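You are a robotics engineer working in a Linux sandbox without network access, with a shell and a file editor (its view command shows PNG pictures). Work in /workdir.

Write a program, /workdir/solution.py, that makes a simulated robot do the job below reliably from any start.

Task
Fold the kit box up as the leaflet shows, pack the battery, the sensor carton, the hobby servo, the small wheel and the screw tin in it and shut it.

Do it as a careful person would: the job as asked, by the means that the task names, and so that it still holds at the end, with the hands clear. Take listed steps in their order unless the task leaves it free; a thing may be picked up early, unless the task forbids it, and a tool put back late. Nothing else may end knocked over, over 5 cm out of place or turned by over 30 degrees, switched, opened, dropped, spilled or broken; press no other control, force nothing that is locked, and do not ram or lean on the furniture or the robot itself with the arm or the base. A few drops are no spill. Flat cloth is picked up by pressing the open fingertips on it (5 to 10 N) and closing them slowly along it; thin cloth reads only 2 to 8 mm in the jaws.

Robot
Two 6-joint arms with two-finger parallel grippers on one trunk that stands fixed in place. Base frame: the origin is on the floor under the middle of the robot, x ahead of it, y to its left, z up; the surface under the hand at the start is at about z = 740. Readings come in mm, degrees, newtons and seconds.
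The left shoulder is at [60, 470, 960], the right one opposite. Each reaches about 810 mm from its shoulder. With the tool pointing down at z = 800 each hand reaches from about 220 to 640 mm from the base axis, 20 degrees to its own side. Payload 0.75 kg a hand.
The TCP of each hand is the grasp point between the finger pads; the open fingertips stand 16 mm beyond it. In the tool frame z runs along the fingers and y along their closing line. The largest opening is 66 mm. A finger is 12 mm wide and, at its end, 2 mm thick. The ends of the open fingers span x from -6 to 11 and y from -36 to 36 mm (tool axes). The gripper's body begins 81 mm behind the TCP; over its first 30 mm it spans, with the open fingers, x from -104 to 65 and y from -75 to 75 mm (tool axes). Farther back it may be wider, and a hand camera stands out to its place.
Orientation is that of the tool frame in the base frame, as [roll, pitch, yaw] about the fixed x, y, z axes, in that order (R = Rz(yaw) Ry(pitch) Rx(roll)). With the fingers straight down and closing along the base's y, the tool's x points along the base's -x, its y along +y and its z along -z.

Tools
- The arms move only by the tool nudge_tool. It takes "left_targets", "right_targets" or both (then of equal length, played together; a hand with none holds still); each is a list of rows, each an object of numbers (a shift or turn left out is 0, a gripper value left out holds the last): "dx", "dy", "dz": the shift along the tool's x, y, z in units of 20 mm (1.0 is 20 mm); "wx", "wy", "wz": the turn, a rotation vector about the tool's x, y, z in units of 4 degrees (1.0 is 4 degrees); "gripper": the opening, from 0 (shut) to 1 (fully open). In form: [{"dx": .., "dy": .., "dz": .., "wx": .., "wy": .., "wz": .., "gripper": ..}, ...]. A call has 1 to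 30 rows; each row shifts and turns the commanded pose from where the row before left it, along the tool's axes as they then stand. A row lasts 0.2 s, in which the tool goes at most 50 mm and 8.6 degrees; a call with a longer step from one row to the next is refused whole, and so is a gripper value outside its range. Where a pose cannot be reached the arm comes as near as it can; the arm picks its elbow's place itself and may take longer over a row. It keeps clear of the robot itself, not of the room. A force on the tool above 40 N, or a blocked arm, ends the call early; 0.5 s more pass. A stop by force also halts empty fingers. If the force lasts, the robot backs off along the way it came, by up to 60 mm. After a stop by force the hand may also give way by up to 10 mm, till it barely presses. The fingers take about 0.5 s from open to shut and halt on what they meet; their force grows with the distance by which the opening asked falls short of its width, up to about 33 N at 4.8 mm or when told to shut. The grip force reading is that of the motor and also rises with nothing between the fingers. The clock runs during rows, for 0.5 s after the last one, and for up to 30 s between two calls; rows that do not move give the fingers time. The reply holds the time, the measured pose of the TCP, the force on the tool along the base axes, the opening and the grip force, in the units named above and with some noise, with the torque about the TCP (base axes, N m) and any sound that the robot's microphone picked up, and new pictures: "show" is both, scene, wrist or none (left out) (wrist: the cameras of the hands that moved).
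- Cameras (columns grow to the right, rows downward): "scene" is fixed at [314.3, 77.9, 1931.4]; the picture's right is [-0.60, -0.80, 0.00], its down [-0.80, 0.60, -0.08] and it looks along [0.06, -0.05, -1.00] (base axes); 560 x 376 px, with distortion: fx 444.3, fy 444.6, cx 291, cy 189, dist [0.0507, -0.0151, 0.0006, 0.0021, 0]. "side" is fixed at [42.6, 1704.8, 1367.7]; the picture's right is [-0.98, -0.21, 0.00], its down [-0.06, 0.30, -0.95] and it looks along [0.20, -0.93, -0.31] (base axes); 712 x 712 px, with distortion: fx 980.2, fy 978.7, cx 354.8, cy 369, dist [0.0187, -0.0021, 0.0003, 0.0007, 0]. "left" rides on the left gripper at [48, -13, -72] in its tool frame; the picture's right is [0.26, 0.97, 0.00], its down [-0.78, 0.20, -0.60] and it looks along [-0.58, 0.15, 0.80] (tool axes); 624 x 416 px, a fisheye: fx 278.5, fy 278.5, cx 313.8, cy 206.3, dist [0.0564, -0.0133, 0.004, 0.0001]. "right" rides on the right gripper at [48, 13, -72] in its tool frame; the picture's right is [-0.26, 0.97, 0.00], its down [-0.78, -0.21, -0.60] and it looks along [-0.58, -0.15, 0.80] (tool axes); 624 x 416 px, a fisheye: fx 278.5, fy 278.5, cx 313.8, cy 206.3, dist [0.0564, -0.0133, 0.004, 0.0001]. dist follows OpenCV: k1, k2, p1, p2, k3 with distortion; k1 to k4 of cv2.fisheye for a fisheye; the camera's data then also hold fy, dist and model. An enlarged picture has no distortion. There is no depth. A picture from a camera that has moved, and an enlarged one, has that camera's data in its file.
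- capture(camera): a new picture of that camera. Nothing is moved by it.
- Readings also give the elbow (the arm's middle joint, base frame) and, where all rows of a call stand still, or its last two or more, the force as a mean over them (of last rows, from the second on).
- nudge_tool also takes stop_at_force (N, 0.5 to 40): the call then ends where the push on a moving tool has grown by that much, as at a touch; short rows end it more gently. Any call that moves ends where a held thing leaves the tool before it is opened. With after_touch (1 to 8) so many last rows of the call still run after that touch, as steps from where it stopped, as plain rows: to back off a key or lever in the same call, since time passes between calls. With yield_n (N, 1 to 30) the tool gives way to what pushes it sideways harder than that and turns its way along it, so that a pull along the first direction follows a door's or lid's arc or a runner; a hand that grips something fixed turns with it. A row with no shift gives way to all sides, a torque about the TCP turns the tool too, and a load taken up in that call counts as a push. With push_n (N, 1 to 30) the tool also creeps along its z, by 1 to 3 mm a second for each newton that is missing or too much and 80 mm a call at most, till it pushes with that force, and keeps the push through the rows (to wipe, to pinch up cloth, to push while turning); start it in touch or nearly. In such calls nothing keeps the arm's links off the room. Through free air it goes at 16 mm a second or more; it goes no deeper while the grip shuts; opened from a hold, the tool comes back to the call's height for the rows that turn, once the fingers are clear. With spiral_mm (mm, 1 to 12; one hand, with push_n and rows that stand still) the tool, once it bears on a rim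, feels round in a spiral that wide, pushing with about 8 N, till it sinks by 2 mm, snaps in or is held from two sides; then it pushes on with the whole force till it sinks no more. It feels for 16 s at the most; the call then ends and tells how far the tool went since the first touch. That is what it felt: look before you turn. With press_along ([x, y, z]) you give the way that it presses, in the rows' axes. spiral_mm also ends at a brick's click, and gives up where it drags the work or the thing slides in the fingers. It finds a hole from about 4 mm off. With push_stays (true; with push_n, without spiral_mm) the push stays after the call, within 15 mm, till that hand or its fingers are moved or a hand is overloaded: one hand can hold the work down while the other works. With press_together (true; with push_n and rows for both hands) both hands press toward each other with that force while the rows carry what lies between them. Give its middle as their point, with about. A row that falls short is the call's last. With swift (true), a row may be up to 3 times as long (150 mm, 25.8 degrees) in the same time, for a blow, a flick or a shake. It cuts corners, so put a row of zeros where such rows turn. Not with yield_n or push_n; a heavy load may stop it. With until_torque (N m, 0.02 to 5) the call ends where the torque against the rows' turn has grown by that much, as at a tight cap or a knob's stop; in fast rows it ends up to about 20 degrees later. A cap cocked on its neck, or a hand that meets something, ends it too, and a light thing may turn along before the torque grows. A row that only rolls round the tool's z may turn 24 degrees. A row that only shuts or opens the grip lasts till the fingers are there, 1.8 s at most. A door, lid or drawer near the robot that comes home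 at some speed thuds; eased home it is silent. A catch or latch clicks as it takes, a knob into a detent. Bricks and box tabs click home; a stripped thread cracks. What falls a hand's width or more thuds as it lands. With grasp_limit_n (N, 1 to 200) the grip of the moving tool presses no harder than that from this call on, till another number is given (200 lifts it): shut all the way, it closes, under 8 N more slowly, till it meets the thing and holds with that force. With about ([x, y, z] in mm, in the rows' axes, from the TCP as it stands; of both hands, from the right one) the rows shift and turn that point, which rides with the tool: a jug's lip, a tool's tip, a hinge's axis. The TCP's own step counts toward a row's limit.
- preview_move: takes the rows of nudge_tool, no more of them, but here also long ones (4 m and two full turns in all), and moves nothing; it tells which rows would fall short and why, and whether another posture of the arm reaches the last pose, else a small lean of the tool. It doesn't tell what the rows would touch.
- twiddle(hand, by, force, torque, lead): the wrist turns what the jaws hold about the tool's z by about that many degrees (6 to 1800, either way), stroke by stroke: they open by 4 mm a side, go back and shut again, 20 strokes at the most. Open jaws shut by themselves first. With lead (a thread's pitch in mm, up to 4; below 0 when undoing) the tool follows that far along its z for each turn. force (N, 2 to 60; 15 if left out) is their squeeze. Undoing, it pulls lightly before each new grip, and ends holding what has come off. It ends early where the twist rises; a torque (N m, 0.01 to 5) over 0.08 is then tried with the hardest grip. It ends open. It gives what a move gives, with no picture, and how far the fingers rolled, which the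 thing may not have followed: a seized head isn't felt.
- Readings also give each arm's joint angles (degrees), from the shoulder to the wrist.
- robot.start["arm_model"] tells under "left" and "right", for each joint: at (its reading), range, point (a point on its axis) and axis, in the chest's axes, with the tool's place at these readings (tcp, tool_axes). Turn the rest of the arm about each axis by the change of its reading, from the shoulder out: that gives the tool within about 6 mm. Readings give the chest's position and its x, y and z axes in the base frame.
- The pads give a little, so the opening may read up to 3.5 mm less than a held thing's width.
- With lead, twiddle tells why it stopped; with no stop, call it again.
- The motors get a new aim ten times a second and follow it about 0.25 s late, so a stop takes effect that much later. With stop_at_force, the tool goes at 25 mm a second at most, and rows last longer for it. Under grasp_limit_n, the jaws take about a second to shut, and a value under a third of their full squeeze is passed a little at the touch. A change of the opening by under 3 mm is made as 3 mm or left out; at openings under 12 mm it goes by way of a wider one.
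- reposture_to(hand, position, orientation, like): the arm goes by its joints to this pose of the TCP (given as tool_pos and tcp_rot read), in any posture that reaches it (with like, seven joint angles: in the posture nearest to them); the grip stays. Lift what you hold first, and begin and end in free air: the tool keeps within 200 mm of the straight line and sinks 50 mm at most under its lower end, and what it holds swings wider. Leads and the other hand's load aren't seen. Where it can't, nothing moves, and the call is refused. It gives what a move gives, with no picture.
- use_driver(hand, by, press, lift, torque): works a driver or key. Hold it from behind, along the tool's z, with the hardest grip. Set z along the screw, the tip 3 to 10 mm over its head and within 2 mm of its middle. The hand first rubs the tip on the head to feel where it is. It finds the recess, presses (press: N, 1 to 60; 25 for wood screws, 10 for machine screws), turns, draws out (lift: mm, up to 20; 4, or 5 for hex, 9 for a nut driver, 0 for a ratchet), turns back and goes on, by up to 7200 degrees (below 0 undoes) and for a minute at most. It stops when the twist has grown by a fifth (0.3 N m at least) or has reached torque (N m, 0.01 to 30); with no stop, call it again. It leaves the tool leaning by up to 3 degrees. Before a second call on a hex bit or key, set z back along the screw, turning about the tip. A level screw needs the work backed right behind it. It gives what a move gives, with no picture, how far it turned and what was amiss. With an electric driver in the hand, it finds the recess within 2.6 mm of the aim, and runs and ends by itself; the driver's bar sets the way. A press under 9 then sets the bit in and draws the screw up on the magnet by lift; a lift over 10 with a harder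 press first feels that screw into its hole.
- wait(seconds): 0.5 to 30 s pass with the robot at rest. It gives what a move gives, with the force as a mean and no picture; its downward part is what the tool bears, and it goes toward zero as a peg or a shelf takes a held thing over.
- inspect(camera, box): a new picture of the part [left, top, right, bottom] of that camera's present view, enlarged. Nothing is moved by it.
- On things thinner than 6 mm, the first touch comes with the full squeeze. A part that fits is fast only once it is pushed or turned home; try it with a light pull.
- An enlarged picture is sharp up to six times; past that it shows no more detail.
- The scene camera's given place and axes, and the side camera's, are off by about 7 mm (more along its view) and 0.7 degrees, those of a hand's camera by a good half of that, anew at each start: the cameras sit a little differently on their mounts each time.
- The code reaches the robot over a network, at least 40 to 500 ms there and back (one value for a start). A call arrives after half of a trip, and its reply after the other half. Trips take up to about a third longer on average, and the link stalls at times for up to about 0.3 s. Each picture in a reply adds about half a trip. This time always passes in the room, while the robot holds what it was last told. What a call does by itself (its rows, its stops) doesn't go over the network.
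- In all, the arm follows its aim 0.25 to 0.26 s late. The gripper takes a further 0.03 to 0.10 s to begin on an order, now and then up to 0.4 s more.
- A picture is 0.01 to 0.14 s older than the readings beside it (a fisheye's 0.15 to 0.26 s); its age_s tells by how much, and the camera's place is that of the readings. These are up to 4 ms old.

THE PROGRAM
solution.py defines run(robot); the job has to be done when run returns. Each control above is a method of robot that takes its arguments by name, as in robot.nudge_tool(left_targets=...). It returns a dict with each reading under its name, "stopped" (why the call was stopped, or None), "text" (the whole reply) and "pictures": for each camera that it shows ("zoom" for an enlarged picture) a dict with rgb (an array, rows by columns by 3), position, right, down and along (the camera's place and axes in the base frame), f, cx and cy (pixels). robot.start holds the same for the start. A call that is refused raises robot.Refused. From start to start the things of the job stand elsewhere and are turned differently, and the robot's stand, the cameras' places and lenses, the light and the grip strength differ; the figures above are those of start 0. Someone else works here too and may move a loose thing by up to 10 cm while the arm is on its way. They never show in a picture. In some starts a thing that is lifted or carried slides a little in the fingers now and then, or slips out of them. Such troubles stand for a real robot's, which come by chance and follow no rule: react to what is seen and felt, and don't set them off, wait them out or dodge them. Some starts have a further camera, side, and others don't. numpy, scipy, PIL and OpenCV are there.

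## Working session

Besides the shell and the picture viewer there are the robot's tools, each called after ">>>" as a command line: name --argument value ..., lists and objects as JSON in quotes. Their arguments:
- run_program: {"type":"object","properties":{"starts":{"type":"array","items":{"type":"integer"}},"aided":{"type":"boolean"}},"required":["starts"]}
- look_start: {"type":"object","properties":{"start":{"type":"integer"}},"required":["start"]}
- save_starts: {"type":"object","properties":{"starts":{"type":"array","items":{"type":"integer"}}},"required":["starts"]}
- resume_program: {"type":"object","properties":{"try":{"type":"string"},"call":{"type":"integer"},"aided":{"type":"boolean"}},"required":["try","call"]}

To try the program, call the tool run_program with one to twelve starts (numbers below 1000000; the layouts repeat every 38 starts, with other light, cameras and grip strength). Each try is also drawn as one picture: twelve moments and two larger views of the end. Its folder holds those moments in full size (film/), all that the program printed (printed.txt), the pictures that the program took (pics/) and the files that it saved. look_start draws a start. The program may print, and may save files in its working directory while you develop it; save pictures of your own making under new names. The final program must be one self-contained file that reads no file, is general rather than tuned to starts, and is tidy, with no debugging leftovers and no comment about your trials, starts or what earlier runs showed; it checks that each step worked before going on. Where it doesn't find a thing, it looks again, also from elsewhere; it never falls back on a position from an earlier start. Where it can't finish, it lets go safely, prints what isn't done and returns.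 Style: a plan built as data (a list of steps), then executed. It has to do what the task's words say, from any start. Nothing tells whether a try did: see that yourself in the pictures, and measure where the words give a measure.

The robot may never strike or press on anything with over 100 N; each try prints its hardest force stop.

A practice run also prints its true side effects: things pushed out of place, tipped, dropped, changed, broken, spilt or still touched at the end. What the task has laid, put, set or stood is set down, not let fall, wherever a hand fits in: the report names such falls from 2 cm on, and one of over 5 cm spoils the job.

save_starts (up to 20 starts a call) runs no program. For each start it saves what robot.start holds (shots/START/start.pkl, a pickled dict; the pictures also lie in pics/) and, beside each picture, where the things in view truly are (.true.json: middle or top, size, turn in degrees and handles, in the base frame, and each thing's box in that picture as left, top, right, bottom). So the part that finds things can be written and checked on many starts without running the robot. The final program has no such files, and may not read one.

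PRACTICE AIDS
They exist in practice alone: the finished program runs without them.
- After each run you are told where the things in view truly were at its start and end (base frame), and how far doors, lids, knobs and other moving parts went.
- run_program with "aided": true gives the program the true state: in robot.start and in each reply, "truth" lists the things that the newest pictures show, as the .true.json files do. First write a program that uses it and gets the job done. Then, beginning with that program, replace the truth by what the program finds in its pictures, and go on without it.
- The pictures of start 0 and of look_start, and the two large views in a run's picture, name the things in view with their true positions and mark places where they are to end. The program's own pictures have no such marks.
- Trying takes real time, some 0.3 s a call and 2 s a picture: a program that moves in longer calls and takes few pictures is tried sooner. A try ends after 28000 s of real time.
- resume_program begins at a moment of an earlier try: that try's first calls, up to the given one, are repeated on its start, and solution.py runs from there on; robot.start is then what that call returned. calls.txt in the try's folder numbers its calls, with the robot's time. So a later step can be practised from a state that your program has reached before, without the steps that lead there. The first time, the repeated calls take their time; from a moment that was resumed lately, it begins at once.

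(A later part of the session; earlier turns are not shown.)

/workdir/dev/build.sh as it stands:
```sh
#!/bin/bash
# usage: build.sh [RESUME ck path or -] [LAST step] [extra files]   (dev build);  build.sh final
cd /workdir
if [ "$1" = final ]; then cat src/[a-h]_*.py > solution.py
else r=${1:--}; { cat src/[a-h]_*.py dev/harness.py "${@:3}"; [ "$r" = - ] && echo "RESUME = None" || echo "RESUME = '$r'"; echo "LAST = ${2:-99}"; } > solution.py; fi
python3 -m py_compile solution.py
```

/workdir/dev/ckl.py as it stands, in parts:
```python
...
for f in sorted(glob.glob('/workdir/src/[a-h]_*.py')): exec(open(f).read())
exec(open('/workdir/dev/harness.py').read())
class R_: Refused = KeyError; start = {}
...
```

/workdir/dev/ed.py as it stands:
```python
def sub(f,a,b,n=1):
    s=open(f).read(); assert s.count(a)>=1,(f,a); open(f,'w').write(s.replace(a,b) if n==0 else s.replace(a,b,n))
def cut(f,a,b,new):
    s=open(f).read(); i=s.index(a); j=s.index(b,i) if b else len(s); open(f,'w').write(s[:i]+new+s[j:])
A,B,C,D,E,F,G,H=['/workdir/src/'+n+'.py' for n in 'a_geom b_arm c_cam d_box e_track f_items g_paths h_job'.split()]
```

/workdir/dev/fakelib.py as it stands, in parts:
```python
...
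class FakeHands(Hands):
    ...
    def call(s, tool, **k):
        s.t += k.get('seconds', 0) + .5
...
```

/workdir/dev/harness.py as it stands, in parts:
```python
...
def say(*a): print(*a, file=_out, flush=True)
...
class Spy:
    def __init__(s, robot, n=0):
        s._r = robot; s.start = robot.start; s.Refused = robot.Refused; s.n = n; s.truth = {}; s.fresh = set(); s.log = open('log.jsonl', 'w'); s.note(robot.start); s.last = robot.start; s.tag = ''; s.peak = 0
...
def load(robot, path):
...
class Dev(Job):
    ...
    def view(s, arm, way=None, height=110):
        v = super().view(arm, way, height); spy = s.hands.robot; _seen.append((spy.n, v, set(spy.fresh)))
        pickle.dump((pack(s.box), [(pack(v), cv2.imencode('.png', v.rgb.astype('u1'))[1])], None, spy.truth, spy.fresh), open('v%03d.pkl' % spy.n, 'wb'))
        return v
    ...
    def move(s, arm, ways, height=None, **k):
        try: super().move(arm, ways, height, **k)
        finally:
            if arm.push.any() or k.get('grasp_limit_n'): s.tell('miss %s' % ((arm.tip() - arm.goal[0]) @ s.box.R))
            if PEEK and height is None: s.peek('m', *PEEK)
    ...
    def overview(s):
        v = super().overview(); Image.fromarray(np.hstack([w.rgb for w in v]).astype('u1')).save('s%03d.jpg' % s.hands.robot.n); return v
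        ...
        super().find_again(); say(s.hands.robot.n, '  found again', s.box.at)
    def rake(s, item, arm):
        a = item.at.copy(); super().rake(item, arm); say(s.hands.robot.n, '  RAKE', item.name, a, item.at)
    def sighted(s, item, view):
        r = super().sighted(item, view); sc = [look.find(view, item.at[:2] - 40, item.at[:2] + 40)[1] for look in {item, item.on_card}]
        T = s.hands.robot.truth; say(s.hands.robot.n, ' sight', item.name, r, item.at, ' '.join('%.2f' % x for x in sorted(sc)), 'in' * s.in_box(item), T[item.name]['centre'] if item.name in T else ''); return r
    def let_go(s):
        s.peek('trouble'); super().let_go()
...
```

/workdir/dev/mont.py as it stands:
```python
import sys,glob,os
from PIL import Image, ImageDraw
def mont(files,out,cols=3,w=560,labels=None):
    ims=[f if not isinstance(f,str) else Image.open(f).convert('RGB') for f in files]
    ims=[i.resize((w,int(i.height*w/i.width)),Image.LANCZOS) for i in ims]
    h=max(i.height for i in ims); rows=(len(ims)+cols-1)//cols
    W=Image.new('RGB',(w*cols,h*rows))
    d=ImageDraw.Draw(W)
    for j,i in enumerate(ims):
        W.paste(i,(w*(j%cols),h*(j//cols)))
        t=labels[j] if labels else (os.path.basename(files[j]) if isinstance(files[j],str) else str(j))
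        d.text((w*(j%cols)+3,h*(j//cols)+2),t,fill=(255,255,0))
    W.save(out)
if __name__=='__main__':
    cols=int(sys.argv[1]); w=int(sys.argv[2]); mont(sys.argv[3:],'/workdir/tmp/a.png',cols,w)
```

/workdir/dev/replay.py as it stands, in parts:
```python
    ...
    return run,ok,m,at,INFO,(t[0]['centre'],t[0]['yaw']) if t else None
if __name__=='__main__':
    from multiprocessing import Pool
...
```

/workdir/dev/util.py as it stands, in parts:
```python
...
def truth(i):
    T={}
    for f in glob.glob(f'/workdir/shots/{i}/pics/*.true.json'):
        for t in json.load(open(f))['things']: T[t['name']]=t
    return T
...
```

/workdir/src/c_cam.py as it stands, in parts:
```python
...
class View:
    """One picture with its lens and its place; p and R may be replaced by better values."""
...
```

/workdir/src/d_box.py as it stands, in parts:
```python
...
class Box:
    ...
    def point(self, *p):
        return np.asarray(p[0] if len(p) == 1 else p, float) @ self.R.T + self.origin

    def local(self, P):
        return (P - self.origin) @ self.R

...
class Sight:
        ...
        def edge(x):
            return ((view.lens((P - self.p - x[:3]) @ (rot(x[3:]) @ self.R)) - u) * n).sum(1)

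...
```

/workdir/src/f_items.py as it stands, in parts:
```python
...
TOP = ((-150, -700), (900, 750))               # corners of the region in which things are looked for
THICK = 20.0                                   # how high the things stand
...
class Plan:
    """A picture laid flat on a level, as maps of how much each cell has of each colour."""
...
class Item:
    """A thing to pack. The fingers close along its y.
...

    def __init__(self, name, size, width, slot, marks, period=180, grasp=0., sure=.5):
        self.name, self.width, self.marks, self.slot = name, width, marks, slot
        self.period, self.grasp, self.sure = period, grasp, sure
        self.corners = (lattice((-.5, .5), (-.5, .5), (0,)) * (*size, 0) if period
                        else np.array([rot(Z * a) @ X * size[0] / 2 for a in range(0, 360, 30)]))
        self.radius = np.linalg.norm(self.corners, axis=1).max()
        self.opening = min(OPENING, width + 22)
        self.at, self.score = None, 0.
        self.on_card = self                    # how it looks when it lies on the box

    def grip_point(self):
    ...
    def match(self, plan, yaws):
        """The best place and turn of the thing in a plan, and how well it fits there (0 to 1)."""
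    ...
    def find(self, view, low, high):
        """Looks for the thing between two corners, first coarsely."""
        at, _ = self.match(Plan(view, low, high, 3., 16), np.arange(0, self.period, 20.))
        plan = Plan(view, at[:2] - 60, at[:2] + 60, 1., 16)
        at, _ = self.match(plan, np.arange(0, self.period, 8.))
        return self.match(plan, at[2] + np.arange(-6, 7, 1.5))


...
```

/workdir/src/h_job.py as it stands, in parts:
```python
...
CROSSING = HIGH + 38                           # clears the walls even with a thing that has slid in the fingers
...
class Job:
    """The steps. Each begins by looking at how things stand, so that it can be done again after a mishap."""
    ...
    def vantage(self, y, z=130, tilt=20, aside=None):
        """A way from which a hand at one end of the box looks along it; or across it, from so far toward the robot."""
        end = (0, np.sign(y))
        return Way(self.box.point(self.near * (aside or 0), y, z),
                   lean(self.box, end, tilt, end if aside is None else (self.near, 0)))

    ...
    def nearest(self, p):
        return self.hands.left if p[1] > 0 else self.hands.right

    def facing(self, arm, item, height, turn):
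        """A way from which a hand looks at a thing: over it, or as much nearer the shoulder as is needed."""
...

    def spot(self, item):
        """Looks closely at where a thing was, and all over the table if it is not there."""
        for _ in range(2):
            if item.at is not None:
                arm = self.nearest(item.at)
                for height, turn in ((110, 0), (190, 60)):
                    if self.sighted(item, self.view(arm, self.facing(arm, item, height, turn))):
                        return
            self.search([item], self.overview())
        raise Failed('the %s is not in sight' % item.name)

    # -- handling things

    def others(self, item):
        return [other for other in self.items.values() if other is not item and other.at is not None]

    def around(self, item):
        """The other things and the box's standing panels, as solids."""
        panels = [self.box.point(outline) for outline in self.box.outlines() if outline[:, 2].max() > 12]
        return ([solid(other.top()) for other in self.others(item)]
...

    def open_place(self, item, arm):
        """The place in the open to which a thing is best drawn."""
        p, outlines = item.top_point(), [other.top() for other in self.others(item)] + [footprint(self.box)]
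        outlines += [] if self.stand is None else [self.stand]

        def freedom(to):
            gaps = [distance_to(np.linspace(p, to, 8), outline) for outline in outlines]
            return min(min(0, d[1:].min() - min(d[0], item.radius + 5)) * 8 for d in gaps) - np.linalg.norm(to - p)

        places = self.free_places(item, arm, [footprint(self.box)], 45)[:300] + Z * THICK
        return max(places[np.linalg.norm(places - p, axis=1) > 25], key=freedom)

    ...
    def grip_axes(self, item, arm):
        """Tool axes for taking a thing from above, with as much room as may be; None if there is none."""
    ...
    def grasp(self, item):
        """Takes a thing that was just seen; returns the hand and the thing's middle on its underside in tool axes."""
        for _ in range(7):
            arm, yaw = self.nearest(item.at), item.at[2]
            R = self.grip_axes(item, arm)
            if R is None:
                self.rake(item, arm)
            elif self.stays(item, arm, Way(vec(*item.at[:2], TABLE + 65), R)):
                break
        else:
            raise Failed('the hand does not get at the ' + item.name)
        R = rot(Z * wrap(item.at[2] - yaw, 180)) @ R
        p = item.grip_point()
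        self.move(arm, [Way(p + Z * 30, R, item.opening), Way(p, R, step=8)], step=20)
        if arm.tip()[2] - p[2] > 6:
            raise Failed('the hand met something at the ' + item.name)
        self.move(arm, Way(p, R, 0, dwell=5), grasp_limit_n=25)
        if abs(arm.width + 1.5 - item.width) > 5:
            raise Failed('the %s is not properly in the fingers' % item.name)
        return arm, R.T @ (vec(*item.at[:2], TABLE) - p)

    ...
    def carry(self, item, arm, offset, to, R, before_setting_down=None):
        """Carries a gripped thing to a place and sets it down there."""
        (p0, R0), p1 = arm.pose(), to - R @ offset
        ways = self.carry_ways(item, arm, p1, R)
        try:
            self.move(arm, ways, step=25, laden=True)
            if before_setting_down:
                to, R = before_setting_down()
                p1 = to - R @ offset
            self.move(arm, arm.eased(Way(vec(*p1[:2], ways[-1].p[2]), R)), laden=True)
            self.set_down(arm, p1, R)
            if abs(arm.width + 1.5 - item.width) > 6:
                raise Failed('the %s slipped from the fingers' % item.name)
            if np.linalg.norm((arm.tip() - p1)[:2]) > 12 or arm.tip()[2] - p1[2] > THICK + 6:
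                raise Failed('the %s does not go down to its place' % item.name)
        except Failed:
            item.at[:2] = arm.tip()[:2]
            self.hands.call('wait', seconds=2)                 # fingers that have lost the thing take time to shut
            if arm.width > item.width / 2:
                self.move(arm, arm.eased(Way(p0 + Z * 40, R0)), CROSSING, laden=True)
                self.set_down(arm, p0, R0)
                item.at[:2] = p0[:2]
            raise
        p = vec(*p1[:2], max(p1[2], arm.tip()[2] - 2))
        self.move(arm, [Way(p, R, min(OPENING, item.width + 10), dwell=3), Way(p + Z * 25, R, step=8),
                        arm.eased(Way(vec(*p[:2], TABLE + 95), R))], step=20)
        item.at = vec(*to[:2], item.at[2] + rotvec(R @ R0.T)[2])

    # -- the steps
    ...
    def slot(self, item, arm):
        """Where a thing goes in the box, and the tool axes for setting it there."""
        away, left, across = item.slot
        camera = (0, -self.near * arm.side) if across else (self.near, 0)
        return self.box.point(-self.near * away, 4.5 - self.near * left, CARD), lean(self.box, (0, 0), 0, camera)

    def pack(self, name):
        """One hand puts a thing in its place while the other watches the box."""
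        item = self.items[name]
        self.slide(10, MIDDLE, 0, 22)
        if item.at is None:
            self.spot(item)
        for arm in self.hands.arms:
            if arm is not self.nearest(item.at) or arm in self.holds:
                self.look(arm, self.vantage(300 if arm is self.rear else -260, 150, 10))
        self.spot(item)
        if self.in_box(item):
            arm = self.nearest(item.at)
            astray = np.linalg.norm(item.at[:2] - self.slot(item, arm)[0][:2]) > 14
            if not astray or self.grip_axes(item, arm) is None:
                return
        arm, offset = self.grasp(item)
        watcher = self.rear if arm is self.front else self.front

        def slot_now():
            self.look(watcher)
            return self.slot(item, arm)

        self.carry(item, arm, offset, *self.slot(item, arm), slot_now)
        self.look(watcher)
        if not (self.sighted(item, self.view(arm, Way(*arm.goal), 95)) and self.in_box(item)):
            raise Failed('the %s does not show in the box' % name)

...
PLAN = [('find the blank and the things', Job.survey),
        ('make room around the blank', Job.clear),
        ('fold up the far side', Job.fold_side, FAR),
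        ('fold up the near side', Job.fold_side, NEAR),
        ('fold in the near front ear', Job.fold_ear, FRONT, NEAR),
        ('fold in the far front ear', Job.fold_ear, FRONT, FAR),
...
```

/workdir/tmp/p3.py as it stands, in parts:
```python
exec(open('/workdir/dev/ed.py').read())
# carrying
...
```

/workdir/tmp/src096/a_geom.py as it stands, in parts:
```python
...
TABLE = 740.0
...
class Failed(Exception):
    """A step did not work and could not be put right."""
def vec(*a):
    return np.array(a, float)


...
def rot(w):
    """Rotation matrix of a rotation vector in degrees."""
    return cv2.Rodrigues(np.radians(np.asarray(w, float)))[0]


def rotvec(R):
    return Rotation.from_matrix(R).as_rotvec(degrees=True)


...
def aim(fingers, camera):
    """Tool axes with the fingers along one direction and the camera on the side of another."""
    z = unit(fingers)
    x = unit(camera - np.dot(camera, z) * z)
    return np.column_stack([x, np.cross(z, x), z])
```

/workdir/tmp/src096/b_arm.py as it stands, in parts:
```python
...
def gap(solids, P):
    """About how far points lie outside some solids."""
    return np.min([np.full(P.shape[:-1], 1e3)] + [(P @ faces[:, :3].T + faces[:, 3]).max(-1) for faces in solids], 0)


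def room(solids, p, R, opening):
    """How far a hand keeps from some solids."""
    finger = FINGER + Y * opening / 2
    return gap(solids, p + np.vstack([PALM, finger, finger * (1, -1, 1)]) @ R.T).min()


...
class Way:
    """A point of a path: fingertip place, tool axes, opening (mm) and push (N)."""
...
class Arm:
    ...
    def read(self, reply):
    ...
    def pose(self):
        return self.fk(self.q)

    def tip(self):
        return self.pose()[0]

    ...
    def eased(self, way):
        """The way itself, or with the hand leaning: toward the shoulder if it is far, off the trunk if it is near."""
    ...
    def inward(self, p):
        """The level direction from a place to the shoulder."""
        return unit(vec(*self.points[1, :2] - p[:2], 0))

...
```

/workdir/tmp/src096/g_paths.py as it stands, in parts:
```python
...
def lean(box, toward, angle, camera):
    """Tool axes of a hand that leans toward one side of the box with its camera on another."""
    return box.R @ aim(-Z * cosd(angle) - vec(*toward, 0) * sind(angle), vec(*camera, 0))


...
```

>>> resume_program --try "085_start116" --call 190 --aided true

```text
start 116: the program ran to its end; ended at 875 s after 79 calls; force stops 1, the hardest at 40 N; side effects: kit screws was dropped, not set down; kit wheel was dropped, not set down; small wheel was let fall 7 cm into its place; screw tin was let fall 6 cm into its place; picture: runs/100_start116/film.png
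truly, at the start (base frame, mm): kit box middle [428.0, 11.0, 741.0], turned -176.0 degrees; battery middle [359.0, 316.0, 749.0], turned -76.0 degrees; kit box inside top [428.0, 9.0, 743.0], turned -176.0 degrees; sensor carton middle [464.0, 290.0, 750.0], turned -102.0 degrees; hobby servo middle [284.0, 198.0, 750.0], turned -166.0 degrees; small wheel middle [283.0, -407.0, 750.0], turned 140.0 degrees; screw tin middle [374.0, -395.0, 750.0], turned 94.0 degrees; kit box right back ear middle [318.0, -120.0, 741.0], turned to 0.0 degrees (shut 90.0, open 0.0); kit box right lid wing middle [337.0, -241.0, 741.0], turned to 0.0 degrees (shut 90.0, open 0.0); kit box right front ear middle [302.0, 125.0, 741.0], turned to -0.0 degrees (shut 90.0, open 0.0); kit box back wall middle [436.0, -112.0, 741.0], turned to -0.0 degrees (shut 90.0, open 0.0); kit box front wall middle [419.0, 134.0, 741.0], turned to -0.0 degrees (shut 90.0, open 0.0); kit box wall top middle [417.0, 163.0, 741.0], turned to -0.0 degrees (shut 90.0, open 0.0); kit box right side middle [310.0, 3.0, 741.0], turned to 0.0 degrees (shut 90.0, open 0.0); kit box lid middle [444.0, -230.0, 741.0], turned to 0.0 degrees (shut 90.0, open 0.0); kit box inner wall middle [415.0, 193.0, 741.0], turned to -0.0 degrees (shut 90.0, open 0.0)
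truly, at the end (base frame, mm): kit box middle [405.0, 25.0, 741.0], turned 179.0 degrees; battery middle [353.0, 394.0, 749.0], turned -77.0 degrees; kit box inside top [405.0, 23.0, 743.0], turned 179.0 degrees; sensor carton middle [464.0, 375.0, 750.0], turned -103.0 degrees; hobby servo middle [313.0, 483.0, 750.0], turned -167.0 degrees; small wheel middle [335.0, -366.0, 750.0], turned 113.0 degrees; screw tin middle [384.0, -391.0, 764.0], turned -104.0 degrees; kit box wall top middle [407.0, 118.0, 795.0], turned to 80.7 degrees (shut 90.0, open 0.0); kit box front wall middle [407.0, 121.0, 768.0], turned to 89.6 degrees (shut 90.0, open 0.0); kit box inner wall middle [407.0, 114.0, 769.0], turned to 98.4 degrees (shut 90.0, open 0.0); kit box right front ear middle [345.0, 119.0, 767.0], turned to 89.6 degrees (shut 90.0, open 0.0); kit box right lid wing middle [316.0, -219.0, 762.0], turned to 95.2 degrees (shut 90.0, open 0.0); kit box left lid wing middle [486.0, -221.0, 762.0], turned to 96.2 degrees (shut 90.0, open 0.0); kit box lid middle [402.0, -217.0, 742.0], turned to -0.0 degrees (shut 90.0, open 0.0); kit box lid flap middle [400.0, -317.0, 762.0], turned to 65.3 degrees (shut 90.0, open 0.0); kit box right back ear middle [342.0, -67.0, 767.0], turned to 90.7 degrees (shut 90.0, open 0.0)
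truly, parts that move: kit box right back ear turns from 90 (shut) to 0 (open) degrees: 0 at the start, 0 to 90.7 on the way, 90.7 at the end; kit box right lid wing turns from 90 (shut) to 0 (open) degrees: 0 at the start, 0 to 95.2 on the way, 95.2 at the end; kit box right front ear turns from 90 (shut) to 0 (open) degrees: -0 at the start, -0 to 89.6 on the way, 89.6 at the end; kit box back wall turns from 90 (shut) to 0 (open) degrees: -0 at the start, -0 to -0 on the way, 0 at the end; kit box front wall turns from 90 (shut) to 0 (open) degrees: -0 at the start, -0 to 89.6 on the way, 89.6 at the end; kit box wall top turns from 90 (shut) to 0 (open) degrees: -0 at the start, -0 to 80.7 on the way, 80.7 at the end; kit box right side turns from 90 (shut) to 0 (open) degrees: 0 at the start, 0 to 91.3 on the way, 91.3 at the end; kit box lid turns from 90 (shut) to 0 (open) degrees: 0 at the start, 0 to 0 on the way, -0 at the end
```

```bash
cd /workdir; grep "DROP\|LOST\|RAKE\|CRASH\|False" runs/100_start116/out.txt | cut -c1-170 
```

```text
200 DROP small wheel 2 383 seen [-60.7 428.6  10. ] tilt 180 [54.0, 54.0, 20.0] front=90 top=81 inner=98 flap=65 Rs=91 Rw=95 Ls=91 Lw=96
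208 DROP small wheel -60 383 seen [-61.6 418.6  10. ] tilt 180 [54.0, 54.0, 20.0] front=90 top=81 inner=98 flap=65 Rs=91 Rw=95 Lfe=90 Lw=96
216 DROP small wheel -32 362 seen [-31.1 393.1  10. ] tilt 180 [54.0, 54.0, 20.0] front=90 top=81 inner=98 flap=65 Rs=91 Rw=95 Lw=96
224 DROP small wheel 56 361 seen [ 61.9 393.7  21. ] tilt 153 [54.0, 54.0, 20.0] front=90 top=81 inner=98 flap=65 Rs=91 Rw=95 Lw=96
227 LOST small wheel stopped in row 10 (right hand): the force on the tool passed its limit at 40 N (the readings are from after the stop); the commanded pose is now the 
237 DROP screw tin 8 346 seen [  9.1 382.8  10. ] tilt 0 [48.0, 48.0, 20.0] front=90 top=81 inner=98 flap=65 Rfe=90 Rw=95 Lw=96
242   RAKE screw tin [ 393.5 -365.4    0. ] [ 435. -414.    0.]
249 DROP screw tin 43 367 seen [ 16.6 411.9  24. ] tilt 84 [48.0, 48.0, 20.0] front=90 top=81 inner=98 flap=65 Rs=91 Rfe=90 Rw=95 Lw=96
250  sight screw tin False [ 358.4 -331.1    0. ] 0.67 0.76  [384.0, -391.0, 764.0]
251  sight screw tin False [ 358.4 -331.1    0. ] 0.66 0.72  [384.0, -391.0, 764.0]
259  sight screw tin False [ 358.4 -331.1    0. ] 0.67 0.77  [384.0, -391.0, 764.0]
260  sight screw tin False [ 358.4 -331.1    0. ] 0.66 0.72  [384.0, -391.0, 764.0]
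267 LOST screw tin the screw tin is not in sight
```

```bash
cd /workdir; sed -n '/^224/,/^227 LOST/p' runs/100_start116/out.txt | cut -c1-220; ls runs/100_start116/ck_*; python3 - <<'E'
import sys; sys.path.insert(0,'/workdir/dev')
import pickle,cv2,numpy as np
from PIL import Image
from mont import mont
def im(n): 
    d=pickle.load(open(f'/workdir/runs/100_start116/v{n:03d}.pkl','rb')); return Image.fromarray((255*(cv2.imdecode(d[1][0][1],1)/255)**.7).astype('u1'))
mont([im(n) for n in (224,225,226,249,250,251)],'/workdir/tmp/a.png',3,520,[str(n) for n in (224,225,226,249,250,251)])
E
```

```text
224 DROP small wheel 56 361 seen [ 61.9 393.7  21. ] tilt 153 [54.0, 54.0, 20.0] front=90 top=81 inner=98 flap=65 Rs=91 Rw=95 Lw=96
225  sight small wheel True [ 342.6 -377.     0. ] 0.76  [339.0, -372.0, 761.0]
226  sight small wheel True [ 348.6 -370.     0. ] 0.68  [339.0, -372.0, 761.0]
227 LOST small wheel stopped in row 10 (right hand): the force on the tool passed its limit at 40 N (the readings are from after the stop); the commanded pose is now the measured one
runs/100_start116/ck_190.pkl
runs/100_start116/ck_200.pkl
runs/100_start116/ck_208.pkl
runs/100_start116/ck_216.pkl
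runs/100_start116/ck_224.pkl
runs/100_start116/ck_237.pkl
runs/100_start116/ck_249.pkl
runs/100_start116/ck_268.pkl
```

View /workdir/tmp/a.png

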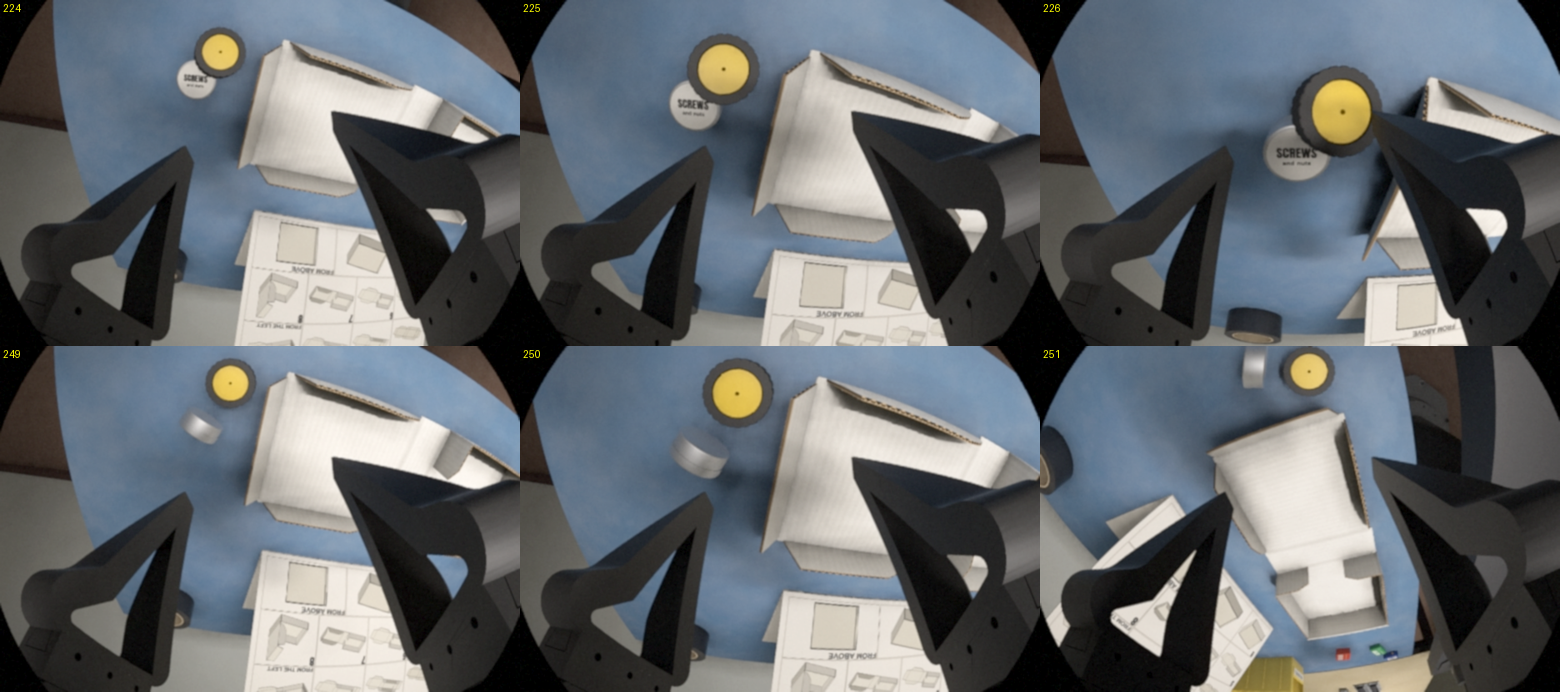

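```bash
cd /workdir; ls runs/100_start116/pics | tail -42 | grep png | tr '\n' ' '; ls runs/091_start222/pics | grep png | tail -16 | tr '\n' ' '; cat > dev/e41.py <<'E'
import sys; sys.path.insert(0,'/workdir/dev')
from vlib import *
def edge_item(col,L,sure=.8):
    return Item('e',(L+10,50),20,None,[(col,[(0,L/2-5,7)]),('table '+col,[(0,L/2+6,17)]),('table',[(0,L/2+13,25)])],sure=sure)
def find(it,view,low,high):
    at,_=it.match(Plan(view,low,high,3.,30),np.arange(0,180,20.))
    return it.match(Plan(view,at[:2]-60,at[:2]+60,1.,30),np.arange(0,180,6.))
if __name__=='__main__':
  for run,k,true in (('100_start116',21,(384,-391)),('091_start222',14,(468,-331))):
    for f in sorted(glob.glob(f'runs/{run}/pics/*.png'))[-k:]:
        if 'zoom' in f: continue
        j=json.load(open(f[:-4]+'.json')); j['rgb']=cv2.imread(f)[...,::-1].copy(); v=View(j)
        it=edge_item('grey',48); at,s=find(it,v,*TOP); a2,s2=find(it,v,vec(*true)-60,vec(*true)+60)
        w,sw=find(edge_item('black',54),v,*TOP)
        print(f[-14:],'all',at,'%.2f'%s,'near',a2,'%.2f'%s2,'| black',w,'%.2f'%sw)
E
OMP_NUM_THREADS=1 python3 dev/e41.py
```

```text
304_left.png 304_right.png 305_left.png 305_right.png 306_left.png 306_right.png 307_left.png 307_right.png 308_right.png 309_right.png 312_scene.png 313_left.png 313_right.png 314_left.png 314_right.png 315_left.png 315_right.png 316_left.png 316_right.png 317_zoom.png 318_zoom.png 390_right.png 393_scene.png 394_left.png 394_right.png 397_scene.png 398_left.png 399_right.png 400_right.png 403_scene.png 404_left.png 404_right.png 405_right.png 406_right.png 409_scene.png 410_left.png 410_right.png s/304_left.png all [399. 282.   0.] 0.87 near [ 264. -511.  174.] 0.00 | black [403. 280.   0.] 0.87
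/304_right.png all [ 379. -377.   54.] 0.99 near [ 379. -377.   54.] 0.99 | black [ 410. -521.  168.] 0.87
s/305_left.png all [592. 138.   0.] 0.81 near [ 264. -511.  174.] 0.00 | black [231. 492.  96.] 0.76
/305_right.png all [ 376. -378.   66.] 0.99 near [ 376. -378.   66.] 0.99 | black [ 244. -477.   96.] 0.80
s/306_left.png all [ 406. -517.   90.] 0.94 near [ 346. -440.    6.] 0.80 | black [393. 262. 126.] 0.87
/306_right.png all [ 383. -376.   66.] 0.98 near [ 383. -376.   66.] 0.98 | black [ 605. -419.   48.] 0.88
s/307_left.png all [581. 134.   6.] 0.85 near [ 264. -511.  174.] 0.00 | black [492. 372.  84.] 0.85
/307_right.png all [ 374. -374.   66.] 0.99 near [ 374. -374.   66.] 0.99 | black [ 507. -345.  168.] 0.87
/308_right.png all [ 381. -385.   66.] 0.99 near [ 381. -385.   66.] 0.99 | black [ 440. -390.  162.] 0.89
/309_right.png all [ 563. -276.  108.] 0.89 near [ 384. -374.   42.] 0.84 | black [ 285. -213.   90.] 0.79
/312_scene.png all [ 402. -399.   60.] 0.99 near [ 402. -399.   60.] 0.99 | black [ 402. -616.    0.] 0.75
s/313_left.png all [402. 280.   0.] 0.88 near [ 264. -511.  174.] 0.00 | black [405. 279.   0.] 0.87
/313_right.png all [ 379. -377.   60.] 0.99 near [ 379. -377.   60.] 0.99 | black [ 413. -525.  174.] 0.87
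s/314_left.png all [593. 138.   0.] 0.81 near [ 264. -511.  174.] 0.00 | black [230. 490.  96.] 0.76
/314_right.png all [ 377. -377.   66.] 0.99 near [ 377. -377.   66.] 0.99 | black [ 245. -476.   96.] 0.80
s/315_left.png all [ 405. -518.   90.] 0.93 near [ 345. -440.    6.] 0.80 | black [392. 262. 126.] 0.87
/315_right.png all [ 383. -376.   66.] 0.98 near [ 383. -376.   66.] 0.98 | black [ 607. -418.   48.] 0.88
s/316_left.png all [582. 133.   6.] 0.85 near [ 264. -511.  174.] 0.00 | black [492. 368.  84.] 0.84
/316_right.png all [ 373. -375.   66.] 0.99 near [ 373. -375.   66.] 0.99 | black [ 506. -346.  168.] 0.87
s/394_left.png all [439. 256. 174.] 0.87 near [ 348. -451.  174.] 0.00 | black [443. 253. 174.] 0.87
/394_right.png all [ 489. -325.   60.] 0.93 near [ 489. -325.   60.] 0.93 | black [ 804. -136.   18.] 0.76
/397_scene.png all [ 466. -316.   78.] 0.93 near [ 466. -316.   78.] 0.93 | black [368. 394.  96.] 0.82
s/398_left.png all [506. 156. 108.] 0.88 near [ 456. -381.   90.] 0.82 | black [507. 154. 108.] 0.88
/399_right.png all [ 476. -326.   66.] 0.96 near [ 476. -326.   66.] 0.96 | black [ 568. -395.  174.] 0.88
/400_right.png all [ 634. -253.   66.] 0.88 near [ 476. -325.   84.] 0.85 | black [ 637. -251.   60.] 0.88
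/403_scene.png all [ 465. -316.   72.] 0.93 near [ 465. -316.   72.] 0.93 | black [368. 393.  90.] 0.83
s/404_left.png all [440. 258. 174.] 0.87 near [ 348. -451.  174.] 0.00 | black [444. 255. 174.] 0.87
/404_right.png all [ 489. -325.   60.] 0.93 near [ 489. -325.   60.] 0.93 | black [ 812. -131.   24.] 0.76
/405_right.png all [ 477. -325.   66.] 0.97 near [ 477. -325.   66.] 0.97 | black [ 567. -393.  174.] 0.88
/406_right.png all [ 632. -252.   66.] 0.88 near [ 475. -325.   84.] 0.85 | black [ 634. -250.   60.] 0.87
/409_scene.png all [ 465. -316.   78.] 0.93 near [ 465. -316.   78.] 0.93 | black [368. 392.  90.] 0.83
s/410_left.png all [441. 258. 174.] 0.87 near [ 348. -451.  174.] 0.00 | black [444. 256. 168.] 0.87
/410_right.png all [ 489. -327.   54.] 0.92 near [ 489. -327.   54.] 0.92 | black [ 790. -139.   18.] 0.76
```

```bash
cd /workdir; python3 - <<'E'
exec(open('/workdir/dev/ed.py').read())
sub(F, '''    def __init__(self, name, size, width, slot, marks, period=180, grasp=0., sure=.5):
        self.name, self.width, self.marks, self.slot = name, width, marks, slot
        self.period, self.grasp, self.sure = period, grasp, sure
''', '''    def __init__(self, name, size, width, slot, marks, period=180, grasp=0., sure=.5, level=16):
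        self.name, self.width, self.marks, self.slot = name, width, marks, slot
        self.period, self.grasp, self.sure, self.level = period, grasp, sure, level
''')
sub(F, '''        self.on_card = self                    # how it looks when it lies on the box
''', '''        self.laid = True                       # whether it was last set down rather than lost from the fingers
        self.on_card = self                    # how it looks when it lies on the box

    def on_edge(self):
        """How it looks when it stands on its edge."""
        colour, half = self.marks[1][0].replace('white', 'grey'), self.corners[:, 0].max()
        marks = [(colour, [(0, half - 5, 7)]), ('table ' + colour, [(0, half + 6, 17)]), ('table', [(0, half + 13, 25)])]
        return Item(self.name, (2 * half + 10, 50), THICK, None, marks, sure=.88, level=30)
''')
sub(F, "Plan(view, low, high, 3., 16)", "Plan(view, low, high, 3., self.level)")
sub(F, "Plan(view, at[:2] - 60, at[:2] + 60, 1., 16)", "Plan(view, at[:2] - 60, at[:2] + 60, 1., self.level)")
cut(H, "    def spot(self, item):", "    # -- handling things", '''    def spot(self, item):
        """Looks closely at where a thing was, and all over the table if it is not there."""
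        for remedy in (partial(self.search, [item]), partial(self.topple, item), partial(self.search, [item])):
            if item.at is not None:
                arm = self.nearest(item.at)
                for height, turn in ((110, 0), (190, 60)):
                    if self.sighted(item, self.view(arm, self.facing(arm, item, height, turn))):
                        return
            remedy(self.overview())
        raise Failed('the %s is not in sight' % item.name)

''')
sub(H, '''    def open_place(self, item, arm):''', '''    def topple(self, item, overview):
        """Pushes a thing that has slipped and landed on its edge over, to the side with more room."""
        if item.laid:
            return
        look, around, options = item.on_edge(), self.around(item), []
        at, score = max((look.find(view, item.at[:2] - 300, item.at[:2] + 300) for view in overview),
                        key=lambda found: found[1])
        arm, p = self.nearest(at), vec(*at[:2], TABLE + THICK + 12)
        for across in (rot(Z * at[2]) @ Y, rot(Z * at[2]) @ -Y):
            ways = [arm.eased(Way(p + across * d, aim(-Z, arm.inward(p)), 0, step=8)) for d in (-28, 12)]
            space, landing = room(around, ways[0].p, ways[0].R, 0), p + across * 35 - Z * THICK
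            options.append((space > 0, min(gap(around, landing), landing[0] - self.edge), ways))
        if score > look.sure:
            self.move(arm, max(options, key=lambda option: option[:2])[2], 110)

    def open_place(self, item, arm):''')
sub(H, '''        self.move(arm, Way(p, R, 0, dwell=5), grasp_limit_n=25)
''', '''        self.move(arm, Way(p, R, 0, dwell=5), grasp_limit_n=25)
        item.laid = False
''')
sub(H, '''        item.at = vec(*to[:2], item.at[2] + rotvec(R @ R0.T)[2])
''', '''        item.at, item.laid = vec(*to[:2], item.at[2] + rotvec(R @ R0.T)[2]), True
''')
sub(H, '''            astray = np.linalg.norm(item.at[:2] - self.slot(item, arm)[0][:2]) > 14
            if not astray or self.grip_axes(item, arm) is None:
''', '''            placed = item.laid and np.linalg.norm(item.at[:2] - self.slot(item, arm)[0][:2]) < 14
            if placed or self.grip_axes(item, arm) is None:
''')
sub('/workdir/dev/harness.py', "    def rake(s, item, arm):", """    def topple(s, item, ov):
        say(s.hands.robot.n, '  TOPPLE', item.name, item.laid, [item.on_edge().find(v, item.at[:2] - 300, item.at[:2] + 300) for v in ov]); super().topple(item, ov)
    def rake(s, item, arm):""")
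E
cat > dev/x26.py <<'E'

def after(job):
    for it in job.items.values(): it.laid = it.name not in NAMES_
    job.let_go()
NAMES_ = ('screw tin',)
Dev.after = after
PLAN[15:] = [('after', after)] + [('pack ' + n, Job.pack, n) for n in NAMES_]
E
dev/build.sh 100_start116/ck_249.pkl 99 dev/x26.py; grep -n "" runs/100_start116/calls.txt | sed -n '58,62p;247,251p'
```

```text
58:58 178.4 s nudge_tool
59:59 180.0 s nudge_tool
60:60 183.1 s nudge_tool
61:61 186.7 s nudge_tool
62:62 193.6 s nudge_tool
247:247 808.9 s nudge_tool
248:248 812.6 s wait
249:249 815.7 s nudge_tool
250:250 817.3 s nudge_tool
251:251 820.8 s nudge_tool
```

>>> resume_program --try "100_start116" --call 249 --aided true

```text
start 116: the program ran to its end; ended at 876 s after 27 calls; force stops 1, the hardest at 59 N; side effects: kit wheel was dropped, not set down; small wheel was let fall 7 cm into its place; picture: runs/101_start116/film.png
truly, at the start (base frame, mm): kit box middle [428.0, 11.0, 741.0], turned -176.0 degrees; battery middle [359.0, 316.0, 749.0], turned -76.0 degrees; kit box inside top [428.0, 9.0, 743.0], turned -176.0 degrees; sensor carton middle [464.0, 290.0, 750.0], turned -102.0 degrees; hobby servo middle [284.0, 198.0, 750.0], turned -166.0 degrees; small wheel middle [283.0, -407.0, 750.0], turned 140.0 degrees; screw tin middle [374.0, -395.0, 750.0], turned 94.0 degrees; kit box right back ear middle [318.0, -120.0, 741.0], turned to 0.0 degrees (shut 90.0, open 0.0); kit box right lid wing middle [337.0, -241.0, 741.0], turned to 0.0 degrees (shut 90.0, open 0.0); kit box right front ear middle [302.0, 125.0, 741.0], turned to -0.0 degrees (shut 90.0, open 0.0); kit box back wall middle [436.0, -112.0, 741.0], turned to -0.0 degrees (shut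 90.0, open 0.0); kit box front wall middle [419.0, 134.0, 741.0], turned to -0.0 degrees (shut 90.0, open 0.0); kit box wall top middle [417.0, 163.0, 741.0], turned to -0.0 degrees (shut 90.0, open 0.0); kit box right side middle [310.0, 3.0, 741.0], turned to 0.0 degrees (shut 90.0, open 0.0); kit box lid middle [444.0, -230.0, 741.0], turned to 0.0 degrees (shut 90.0, open 0.0); kit box inner wall middle [415.0, 193.0, 741.0], turned to -0.0 degrees (shut 90.0, open 0.0)
truly, at the end (base frame, mm): 
truly, parts that move: kit box right back ear turns from 90 (shut) to 0 (open) degrees: 0 at the start, 0 to 90.7 on the way, 90.7 at the end; kit box right lid wing turns from 90 (shut) to 0 (open) degrees: 0 at the start, 0 to 95.2 on the way, 95.2 at the end; kit box right front ear turns from 90 (shut) to 0 (open) degrees: -0 at the start, -0 to -0 on the way, -0 at the end; kit box back wall turns from 90 (shut) to 0 (open) degrees: -0 at the start, -0 to -0 on the way, 0 at the end; kit box front wall turns from 90 (shut) to 0 (open) degrees: -0 at the start, -0 to 89.6 on the way, 89.6 at the end; kit box wall top turns from 90 (shut) to 0 (open) degrees: -0 at the start, -0 to 80.7 on the way, 80.7 at the end; kit box right side turns from 90 (shut) to 0 (open) degrees: 0 at the start, 0 to 91.3 on the way, 91.3 at the end; kit box lid turns from 90 (shut) to 0 (open) degrees: 0 at the start, 0 to 0 on the way, -0 at the end
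Trouble trying to pack screw tin: the hand met something at the screw tin
```

```bash
cd /workdir; cut -c1-170 runs/101_start116/out.txt | head -50
```

```text
249 == 15 after t=816
250   peek trouble 
250 == 16 pack screw tin t=816
251  look l [408.2  20.2 179. ] err [ 3.2 -4.8  0. ] share 0.79/1   | 
252  sight screw tin True [ 388.4 -391.1    0. ] 0.95 0.97  [384.0, -391.0, 764.0]
253  sight screw tin True [ 387.4 -391.1    0. ] 0.96 0.97  [384.0, -391.0, 764.0]
254 TROUBLE the hand met something at the screw tin ['pack', 'grasp']
254    at l [   1 -260  152] F[ 1 -2  0] w66 | r [ 14 415  24] F[-1  0  1] w66
255   peek trouble 
259   found again [408.2  20.2 179. ]
260  look l [408.6  19.7 179. ] err [ 3.6 -5.3  0. ] share 0.78/1   | 
261  sight screw tin True [ 389.4 -392.1    0. ] 0.95 0.97  [384.0, -391.0, 764.0]
262  sight screw tin True [ 388.4 -391.1    0. ] 0.95 0.97  [384.0, -391.0, 764.0]
264    miss [-1.  -0.4  0. ] l [  -1 -261  151] F[1 0 0] w66 | r [ 12 411   5] F[2 1 2] w46
267  look l [408.1  20.1 179. ] err [ 3.1 -4.9  0. ] share 0.79/1   | 
271    miss [0.9 1.3 2.2] l [  -2 -261  151] F[1 0 0] w66 | r [37 58  9] F[ 1  2 14] w46
273  look l [408.   20.2 179. ] err [ 3.  -4.8  0. ] share 0.75/1   | 
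274  sight screw tin True [373.  -33.8 120. ] 0.22 0.96 in [384.0, -391.0, 764.0]
275   peek trouble 
276 DONE t=876
```

```bash
cd /workdir; cat > dev/vv.py <<'E'
import sys; sys.path.insert(0,'/workdir/dev')
import pickle,cv2,numpy as np
from PIL import Image
from mont import mont
run=sys.argv[1]
def im(n): 
    d=pickle.load(open(f'/workdir/runs/{run}/v{n:03d}.pkl','rb')); return Image.fromarray((255*(cv2.imdecode(d[1][0][1],1)/255)**.7).astype('u1'))
ns=list(map(int,sys.argv[2:]))
mont([im(n) for n in ns],'/workdir/tmp/a.png',3,480,[str(n) for n in ns])
E
python3 dev/vv.py 101_start116 252 253 262; grep '"n": 254' runs/101_start116/log.jsonl | cut -c1-700
```

```text
{"stopped": null, "clock": 825.4, "left_tool_pos": [408.8, 284.1, 908.7], "left_tcp_rot": [-178.2, 11.7, 91.6], "left_force": [-1.0, 1.7, -0.3], "left_ft_torque": [0.0, 0.0, 0.03], "left_gripper_width": 66.0, "left_gripper_force": 0.1, "left_joint angles": [22.3, 11.1, 0.0, 106.4, 13.2, 60.0, -72.8], "left_elbow": [167.9, 426.0, 1243.1], "right_tool_pos": [387.9, -396.1, 780.4], "right_tcp_rot": [178.6, -0.9, 131.8], "right_force": [0.7, 0.3, 1.0], "right_ft_torque": [0.01, 0.09, -0.02], "right_gripper_width": 66.0, "right_gripper_force": 0.0, "right_joint angles": [11.8, 19.6, 0.0, 124.3, 2.6, 35.4, 57.9], "right_elbow": [213.0, -437.9, 1223.0], "right joints allow a turn about the tool's z
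```

View /workdir/tmp/a.png

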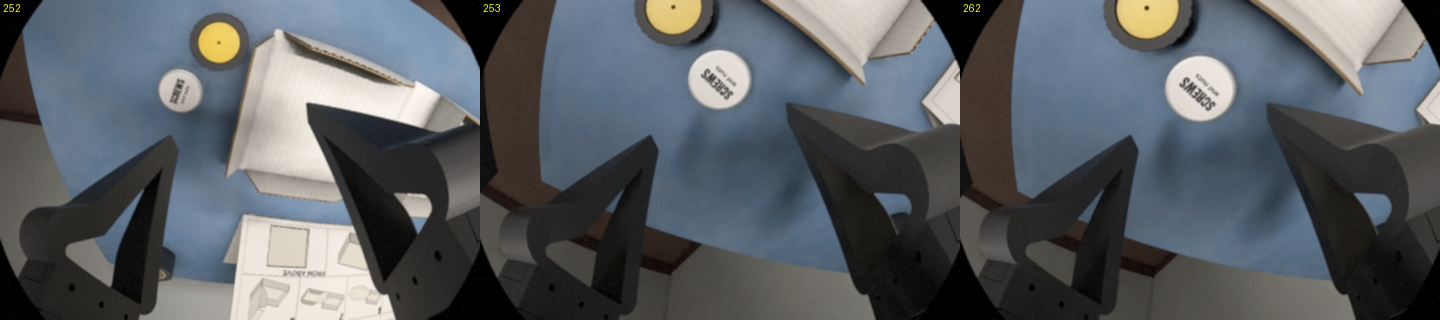

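```bash
cd /workdir; cat > dev/x25.py <<'E'

def drop(job, name, x, y):
    spy = job.hands.robot; item = job.items[name]
    job.spot(item); arm, offset = job.grasp(item)
    R = lean(job.box, (0, 0), 0, (0, -job.near * arm.side)); z = CROSSING
    job.move(arm, [Way(arm.tip() + Z * 12, arm.pose()[1], step=6), arm.eased(Way(vec(*arm.tip()[:2], TABLE + z), arm.pose()[1])), arm.eased(Way(job.box.point(x, y + 60, z), R))], step=25, laden=True)
    ways = [arm.eased(Way(job.box.point(x, y + 35, z), R)), arm.eased(Way(job.box.point(x, y - 15, z), R, 66))]
    job.move(arm, ways, step=25)
    job.hands.call('wait', seconds=3); item.at[:2] = arm.tip()[:2]
    v = job.view(arm, job.facing(arm, item, 190, 0)); t = spy.truth[name]
    say(spy.n, 'DROP', name, round(x), round(y), 'seen' if name in spy.fresh else 'UNSEEN', job.box.local(vec(*t['centre'])), 'tilt', t['tilt'])
def first(job): job.look(job.front, job.vantage(-260, 150, 10))
Dev.drop = drop; Dev.first = first
_rng = np.random.default_rng(2)
PLAN[15:] = [('first', first)] + sum([[('drop', drop, n, _rng.uniform(-85, 85), _rng.uniform(335, 372)) for k in range(9)] + [('pack', Job.pack, n)] for n in ('screw tin', 'small wheel')], [])
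E
dev/build.sh 085_start116/ck_190.pkl 99 dev/x25.py
```

```text
(no output)
```

>>> resume_program --try "085_start116" --call 190 --aided true

```text
start 116: the program ran to its end; ended at 1511 s after 337 calls; force stops 0; side effects: kit wheel was dropped, not set down; small wheel was let fall 8 cm into its place; picture: runs/102_start116/film.png
truly, at the start (base frame, mm): kit box middle [428.0, 11.0, 741.0], turned -176.0 degrees; battery middle [359.0, 316.0, 749.0], turned -76.0 degrees; kit box inside top [428.0, 9.0, 743.0], turned -176.0 degrees; sensor carton middle [464.0, 290.0, 750.0], turned -102.0 degrees; hobby servo middle [284.0, 198.0, 750.0], turned -166.0 degrees; small wheel middle [283.0, -407.0, 750.0], turned 140.0 degrees; screw tin middle [374.0, -395.0, 750.0], turned 94.0 degrees; kit box right back ear middle [318.0, -120.0, 741.0], turned to 0.0 degrees (shut 90.0, open 0.0); kit box right lid wing middle [337.0, -241.0, 741.0], turned to 0.0 degrees (shut 90.0, open 0.0); kit box right front ear middle [302.0, 125.0, 741.0], turned to -0.0 degrees (shut 90.0, open 0.0); kit box back wall middle [436.0, -112.0, 741.0], turned to -0.0 degrees (shut 90.0, open 0.0); kit box front wall middle [419.0, 134.0, 741.0], turned to -0.0 degrees (shut 90.0, open 0.0); kit box wall top middle [417.0, 163.0, 741.0], turned to -0.0 degrees (shut 90.0, open 0.0); kit box right side middle [310.0, 3.0, 741.0], turned to 0.0 degrees (shut 90.0, open 0.0); kit box lid middle [444.0, -230.0, 741.0], turned to 0.0 degrees (shut 90.0, open 0.0); kit box inner wall middle [415.0, 193.0, 741.0], turned to -0.0 degrees (shut 90.0, open 0.0)
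truly, at the end (base frame, mm): kit box middle [405.0, 26.0, 741.0], turned 179.0 degrees; battery middle [353.0, 394.0, 749.0], turned -77.0 degrees; kit box inside top [405.0, 24.0, 743.0], turned 179.0 degrees; sensor carton middle [464.0, 375.0, 750.0], turned -103.0 degrees; hobby servo middle [313.0, 483.0, 750.0], turned -167.0 degrees; small wheel middle [474.0, -370.0, 767.0], turned 1.0 degrees; screw tin middle [368.0, -33.0, 753.0], turned -124.0 degrees; kit box lid flap middle [401.0, -316.0, 762.0], turned to 65.7 degrees (shut 90.0, open 0.0); kit box right lid wing middle [317.0, -218.0, 762.0], turned to 95.2 degrees (shut 90.0, open 0.0); kit box lid middle [402.0, -215.0, 741.0], turned to -0.0 degrees (shut 90.0, open 0.0); kit box left lid wing middle [487.0, -220.0, 762.0], turned to 96.2 degrees (shut 90.0, open 0.0); kit box wall top middle [406.0, 119.0, 795.0], turned to 80.7 degrees (shut 90.0, open 0.0); kit box front wall middle [406.0, 123.0, 768.0], turned to 89.6 degrees (shut 90.0, open 0.0); kit box inner wall middle [406.0, 116.0, 769.0], turned to 98.4 degrees (shut 90.0, open 0.0); kit box right back ear middle [342.0, -66.0, 767.0], turned to 90.7 degrees (shut 90.0, open 0.0); kit box back wall middle [403.0, -97.0, 741.0], turned to 0.0 degrees (shut 90.0, open 0.0)
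truly, parts that move: kit box right back ear turns from 90 (shut) to 0 (open) degrees: 0 at the start, 0 to 90.7 on the way, 90.7 at the end; kit box right lid wing turns from 90 (shut) to 0 (open) degrees: 0 at the start, 0 to 95.2 on the way, 95.2 at the end; kit box right front ear turns from 90 (shut) to 0 (open) degrees: -0 at the start, -0 to 89.6 on the way, 89.6 at the end; kit box back wall turns from 90 (shut) to 0 (open) degrees: -0 at the start, -0 to 0.1 on the way, 0 at the end; kit box front wall turns from 90 (shut) to 0 (open) degrees: -0 at the start, -0 to 89.6 on the way, 89.6 at the end; kit box wall top turns from 90 (shut) to 0 (open) degrees: -0 at the start, -0 to 80.7 on the way, 80.7 at the end; kit box right side turns from 90 (shut) to 0 (open) degrees: 0 at the start, 0 to 91.3 on the way, 91.2 at the end; kit box lid turns from 90 (shut) to 0 (open) degrees: 0 at the start, 0 to 0 on the way, -0 at the end
Trouble trying to drop: the right arm cannot reach [ 412. -399.  833.]
Trouble trying to drop: the right arm cannot reach [ 321. -398.  833.]
Trouble trying to pack: stopped in row 10 (right hand): the held thing left the tool; the commanded pose is now the measured one
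Trouble trying to drop: the small wheel is not properly in the fingers
Trouble trying to drop: the small wheel is not in sight
Trouble trying to drop: the small wheel is not in sight
Trouble trying to drop: the small wheel is not in sight
Trouble trying to drop: the small wheel is not in sight
Trouble trying to drop: the small wheel is not in sight
Trouble trying to drop: the small wheel is not in sight
Trouble trying to drop: the small wheel is not in sight
```

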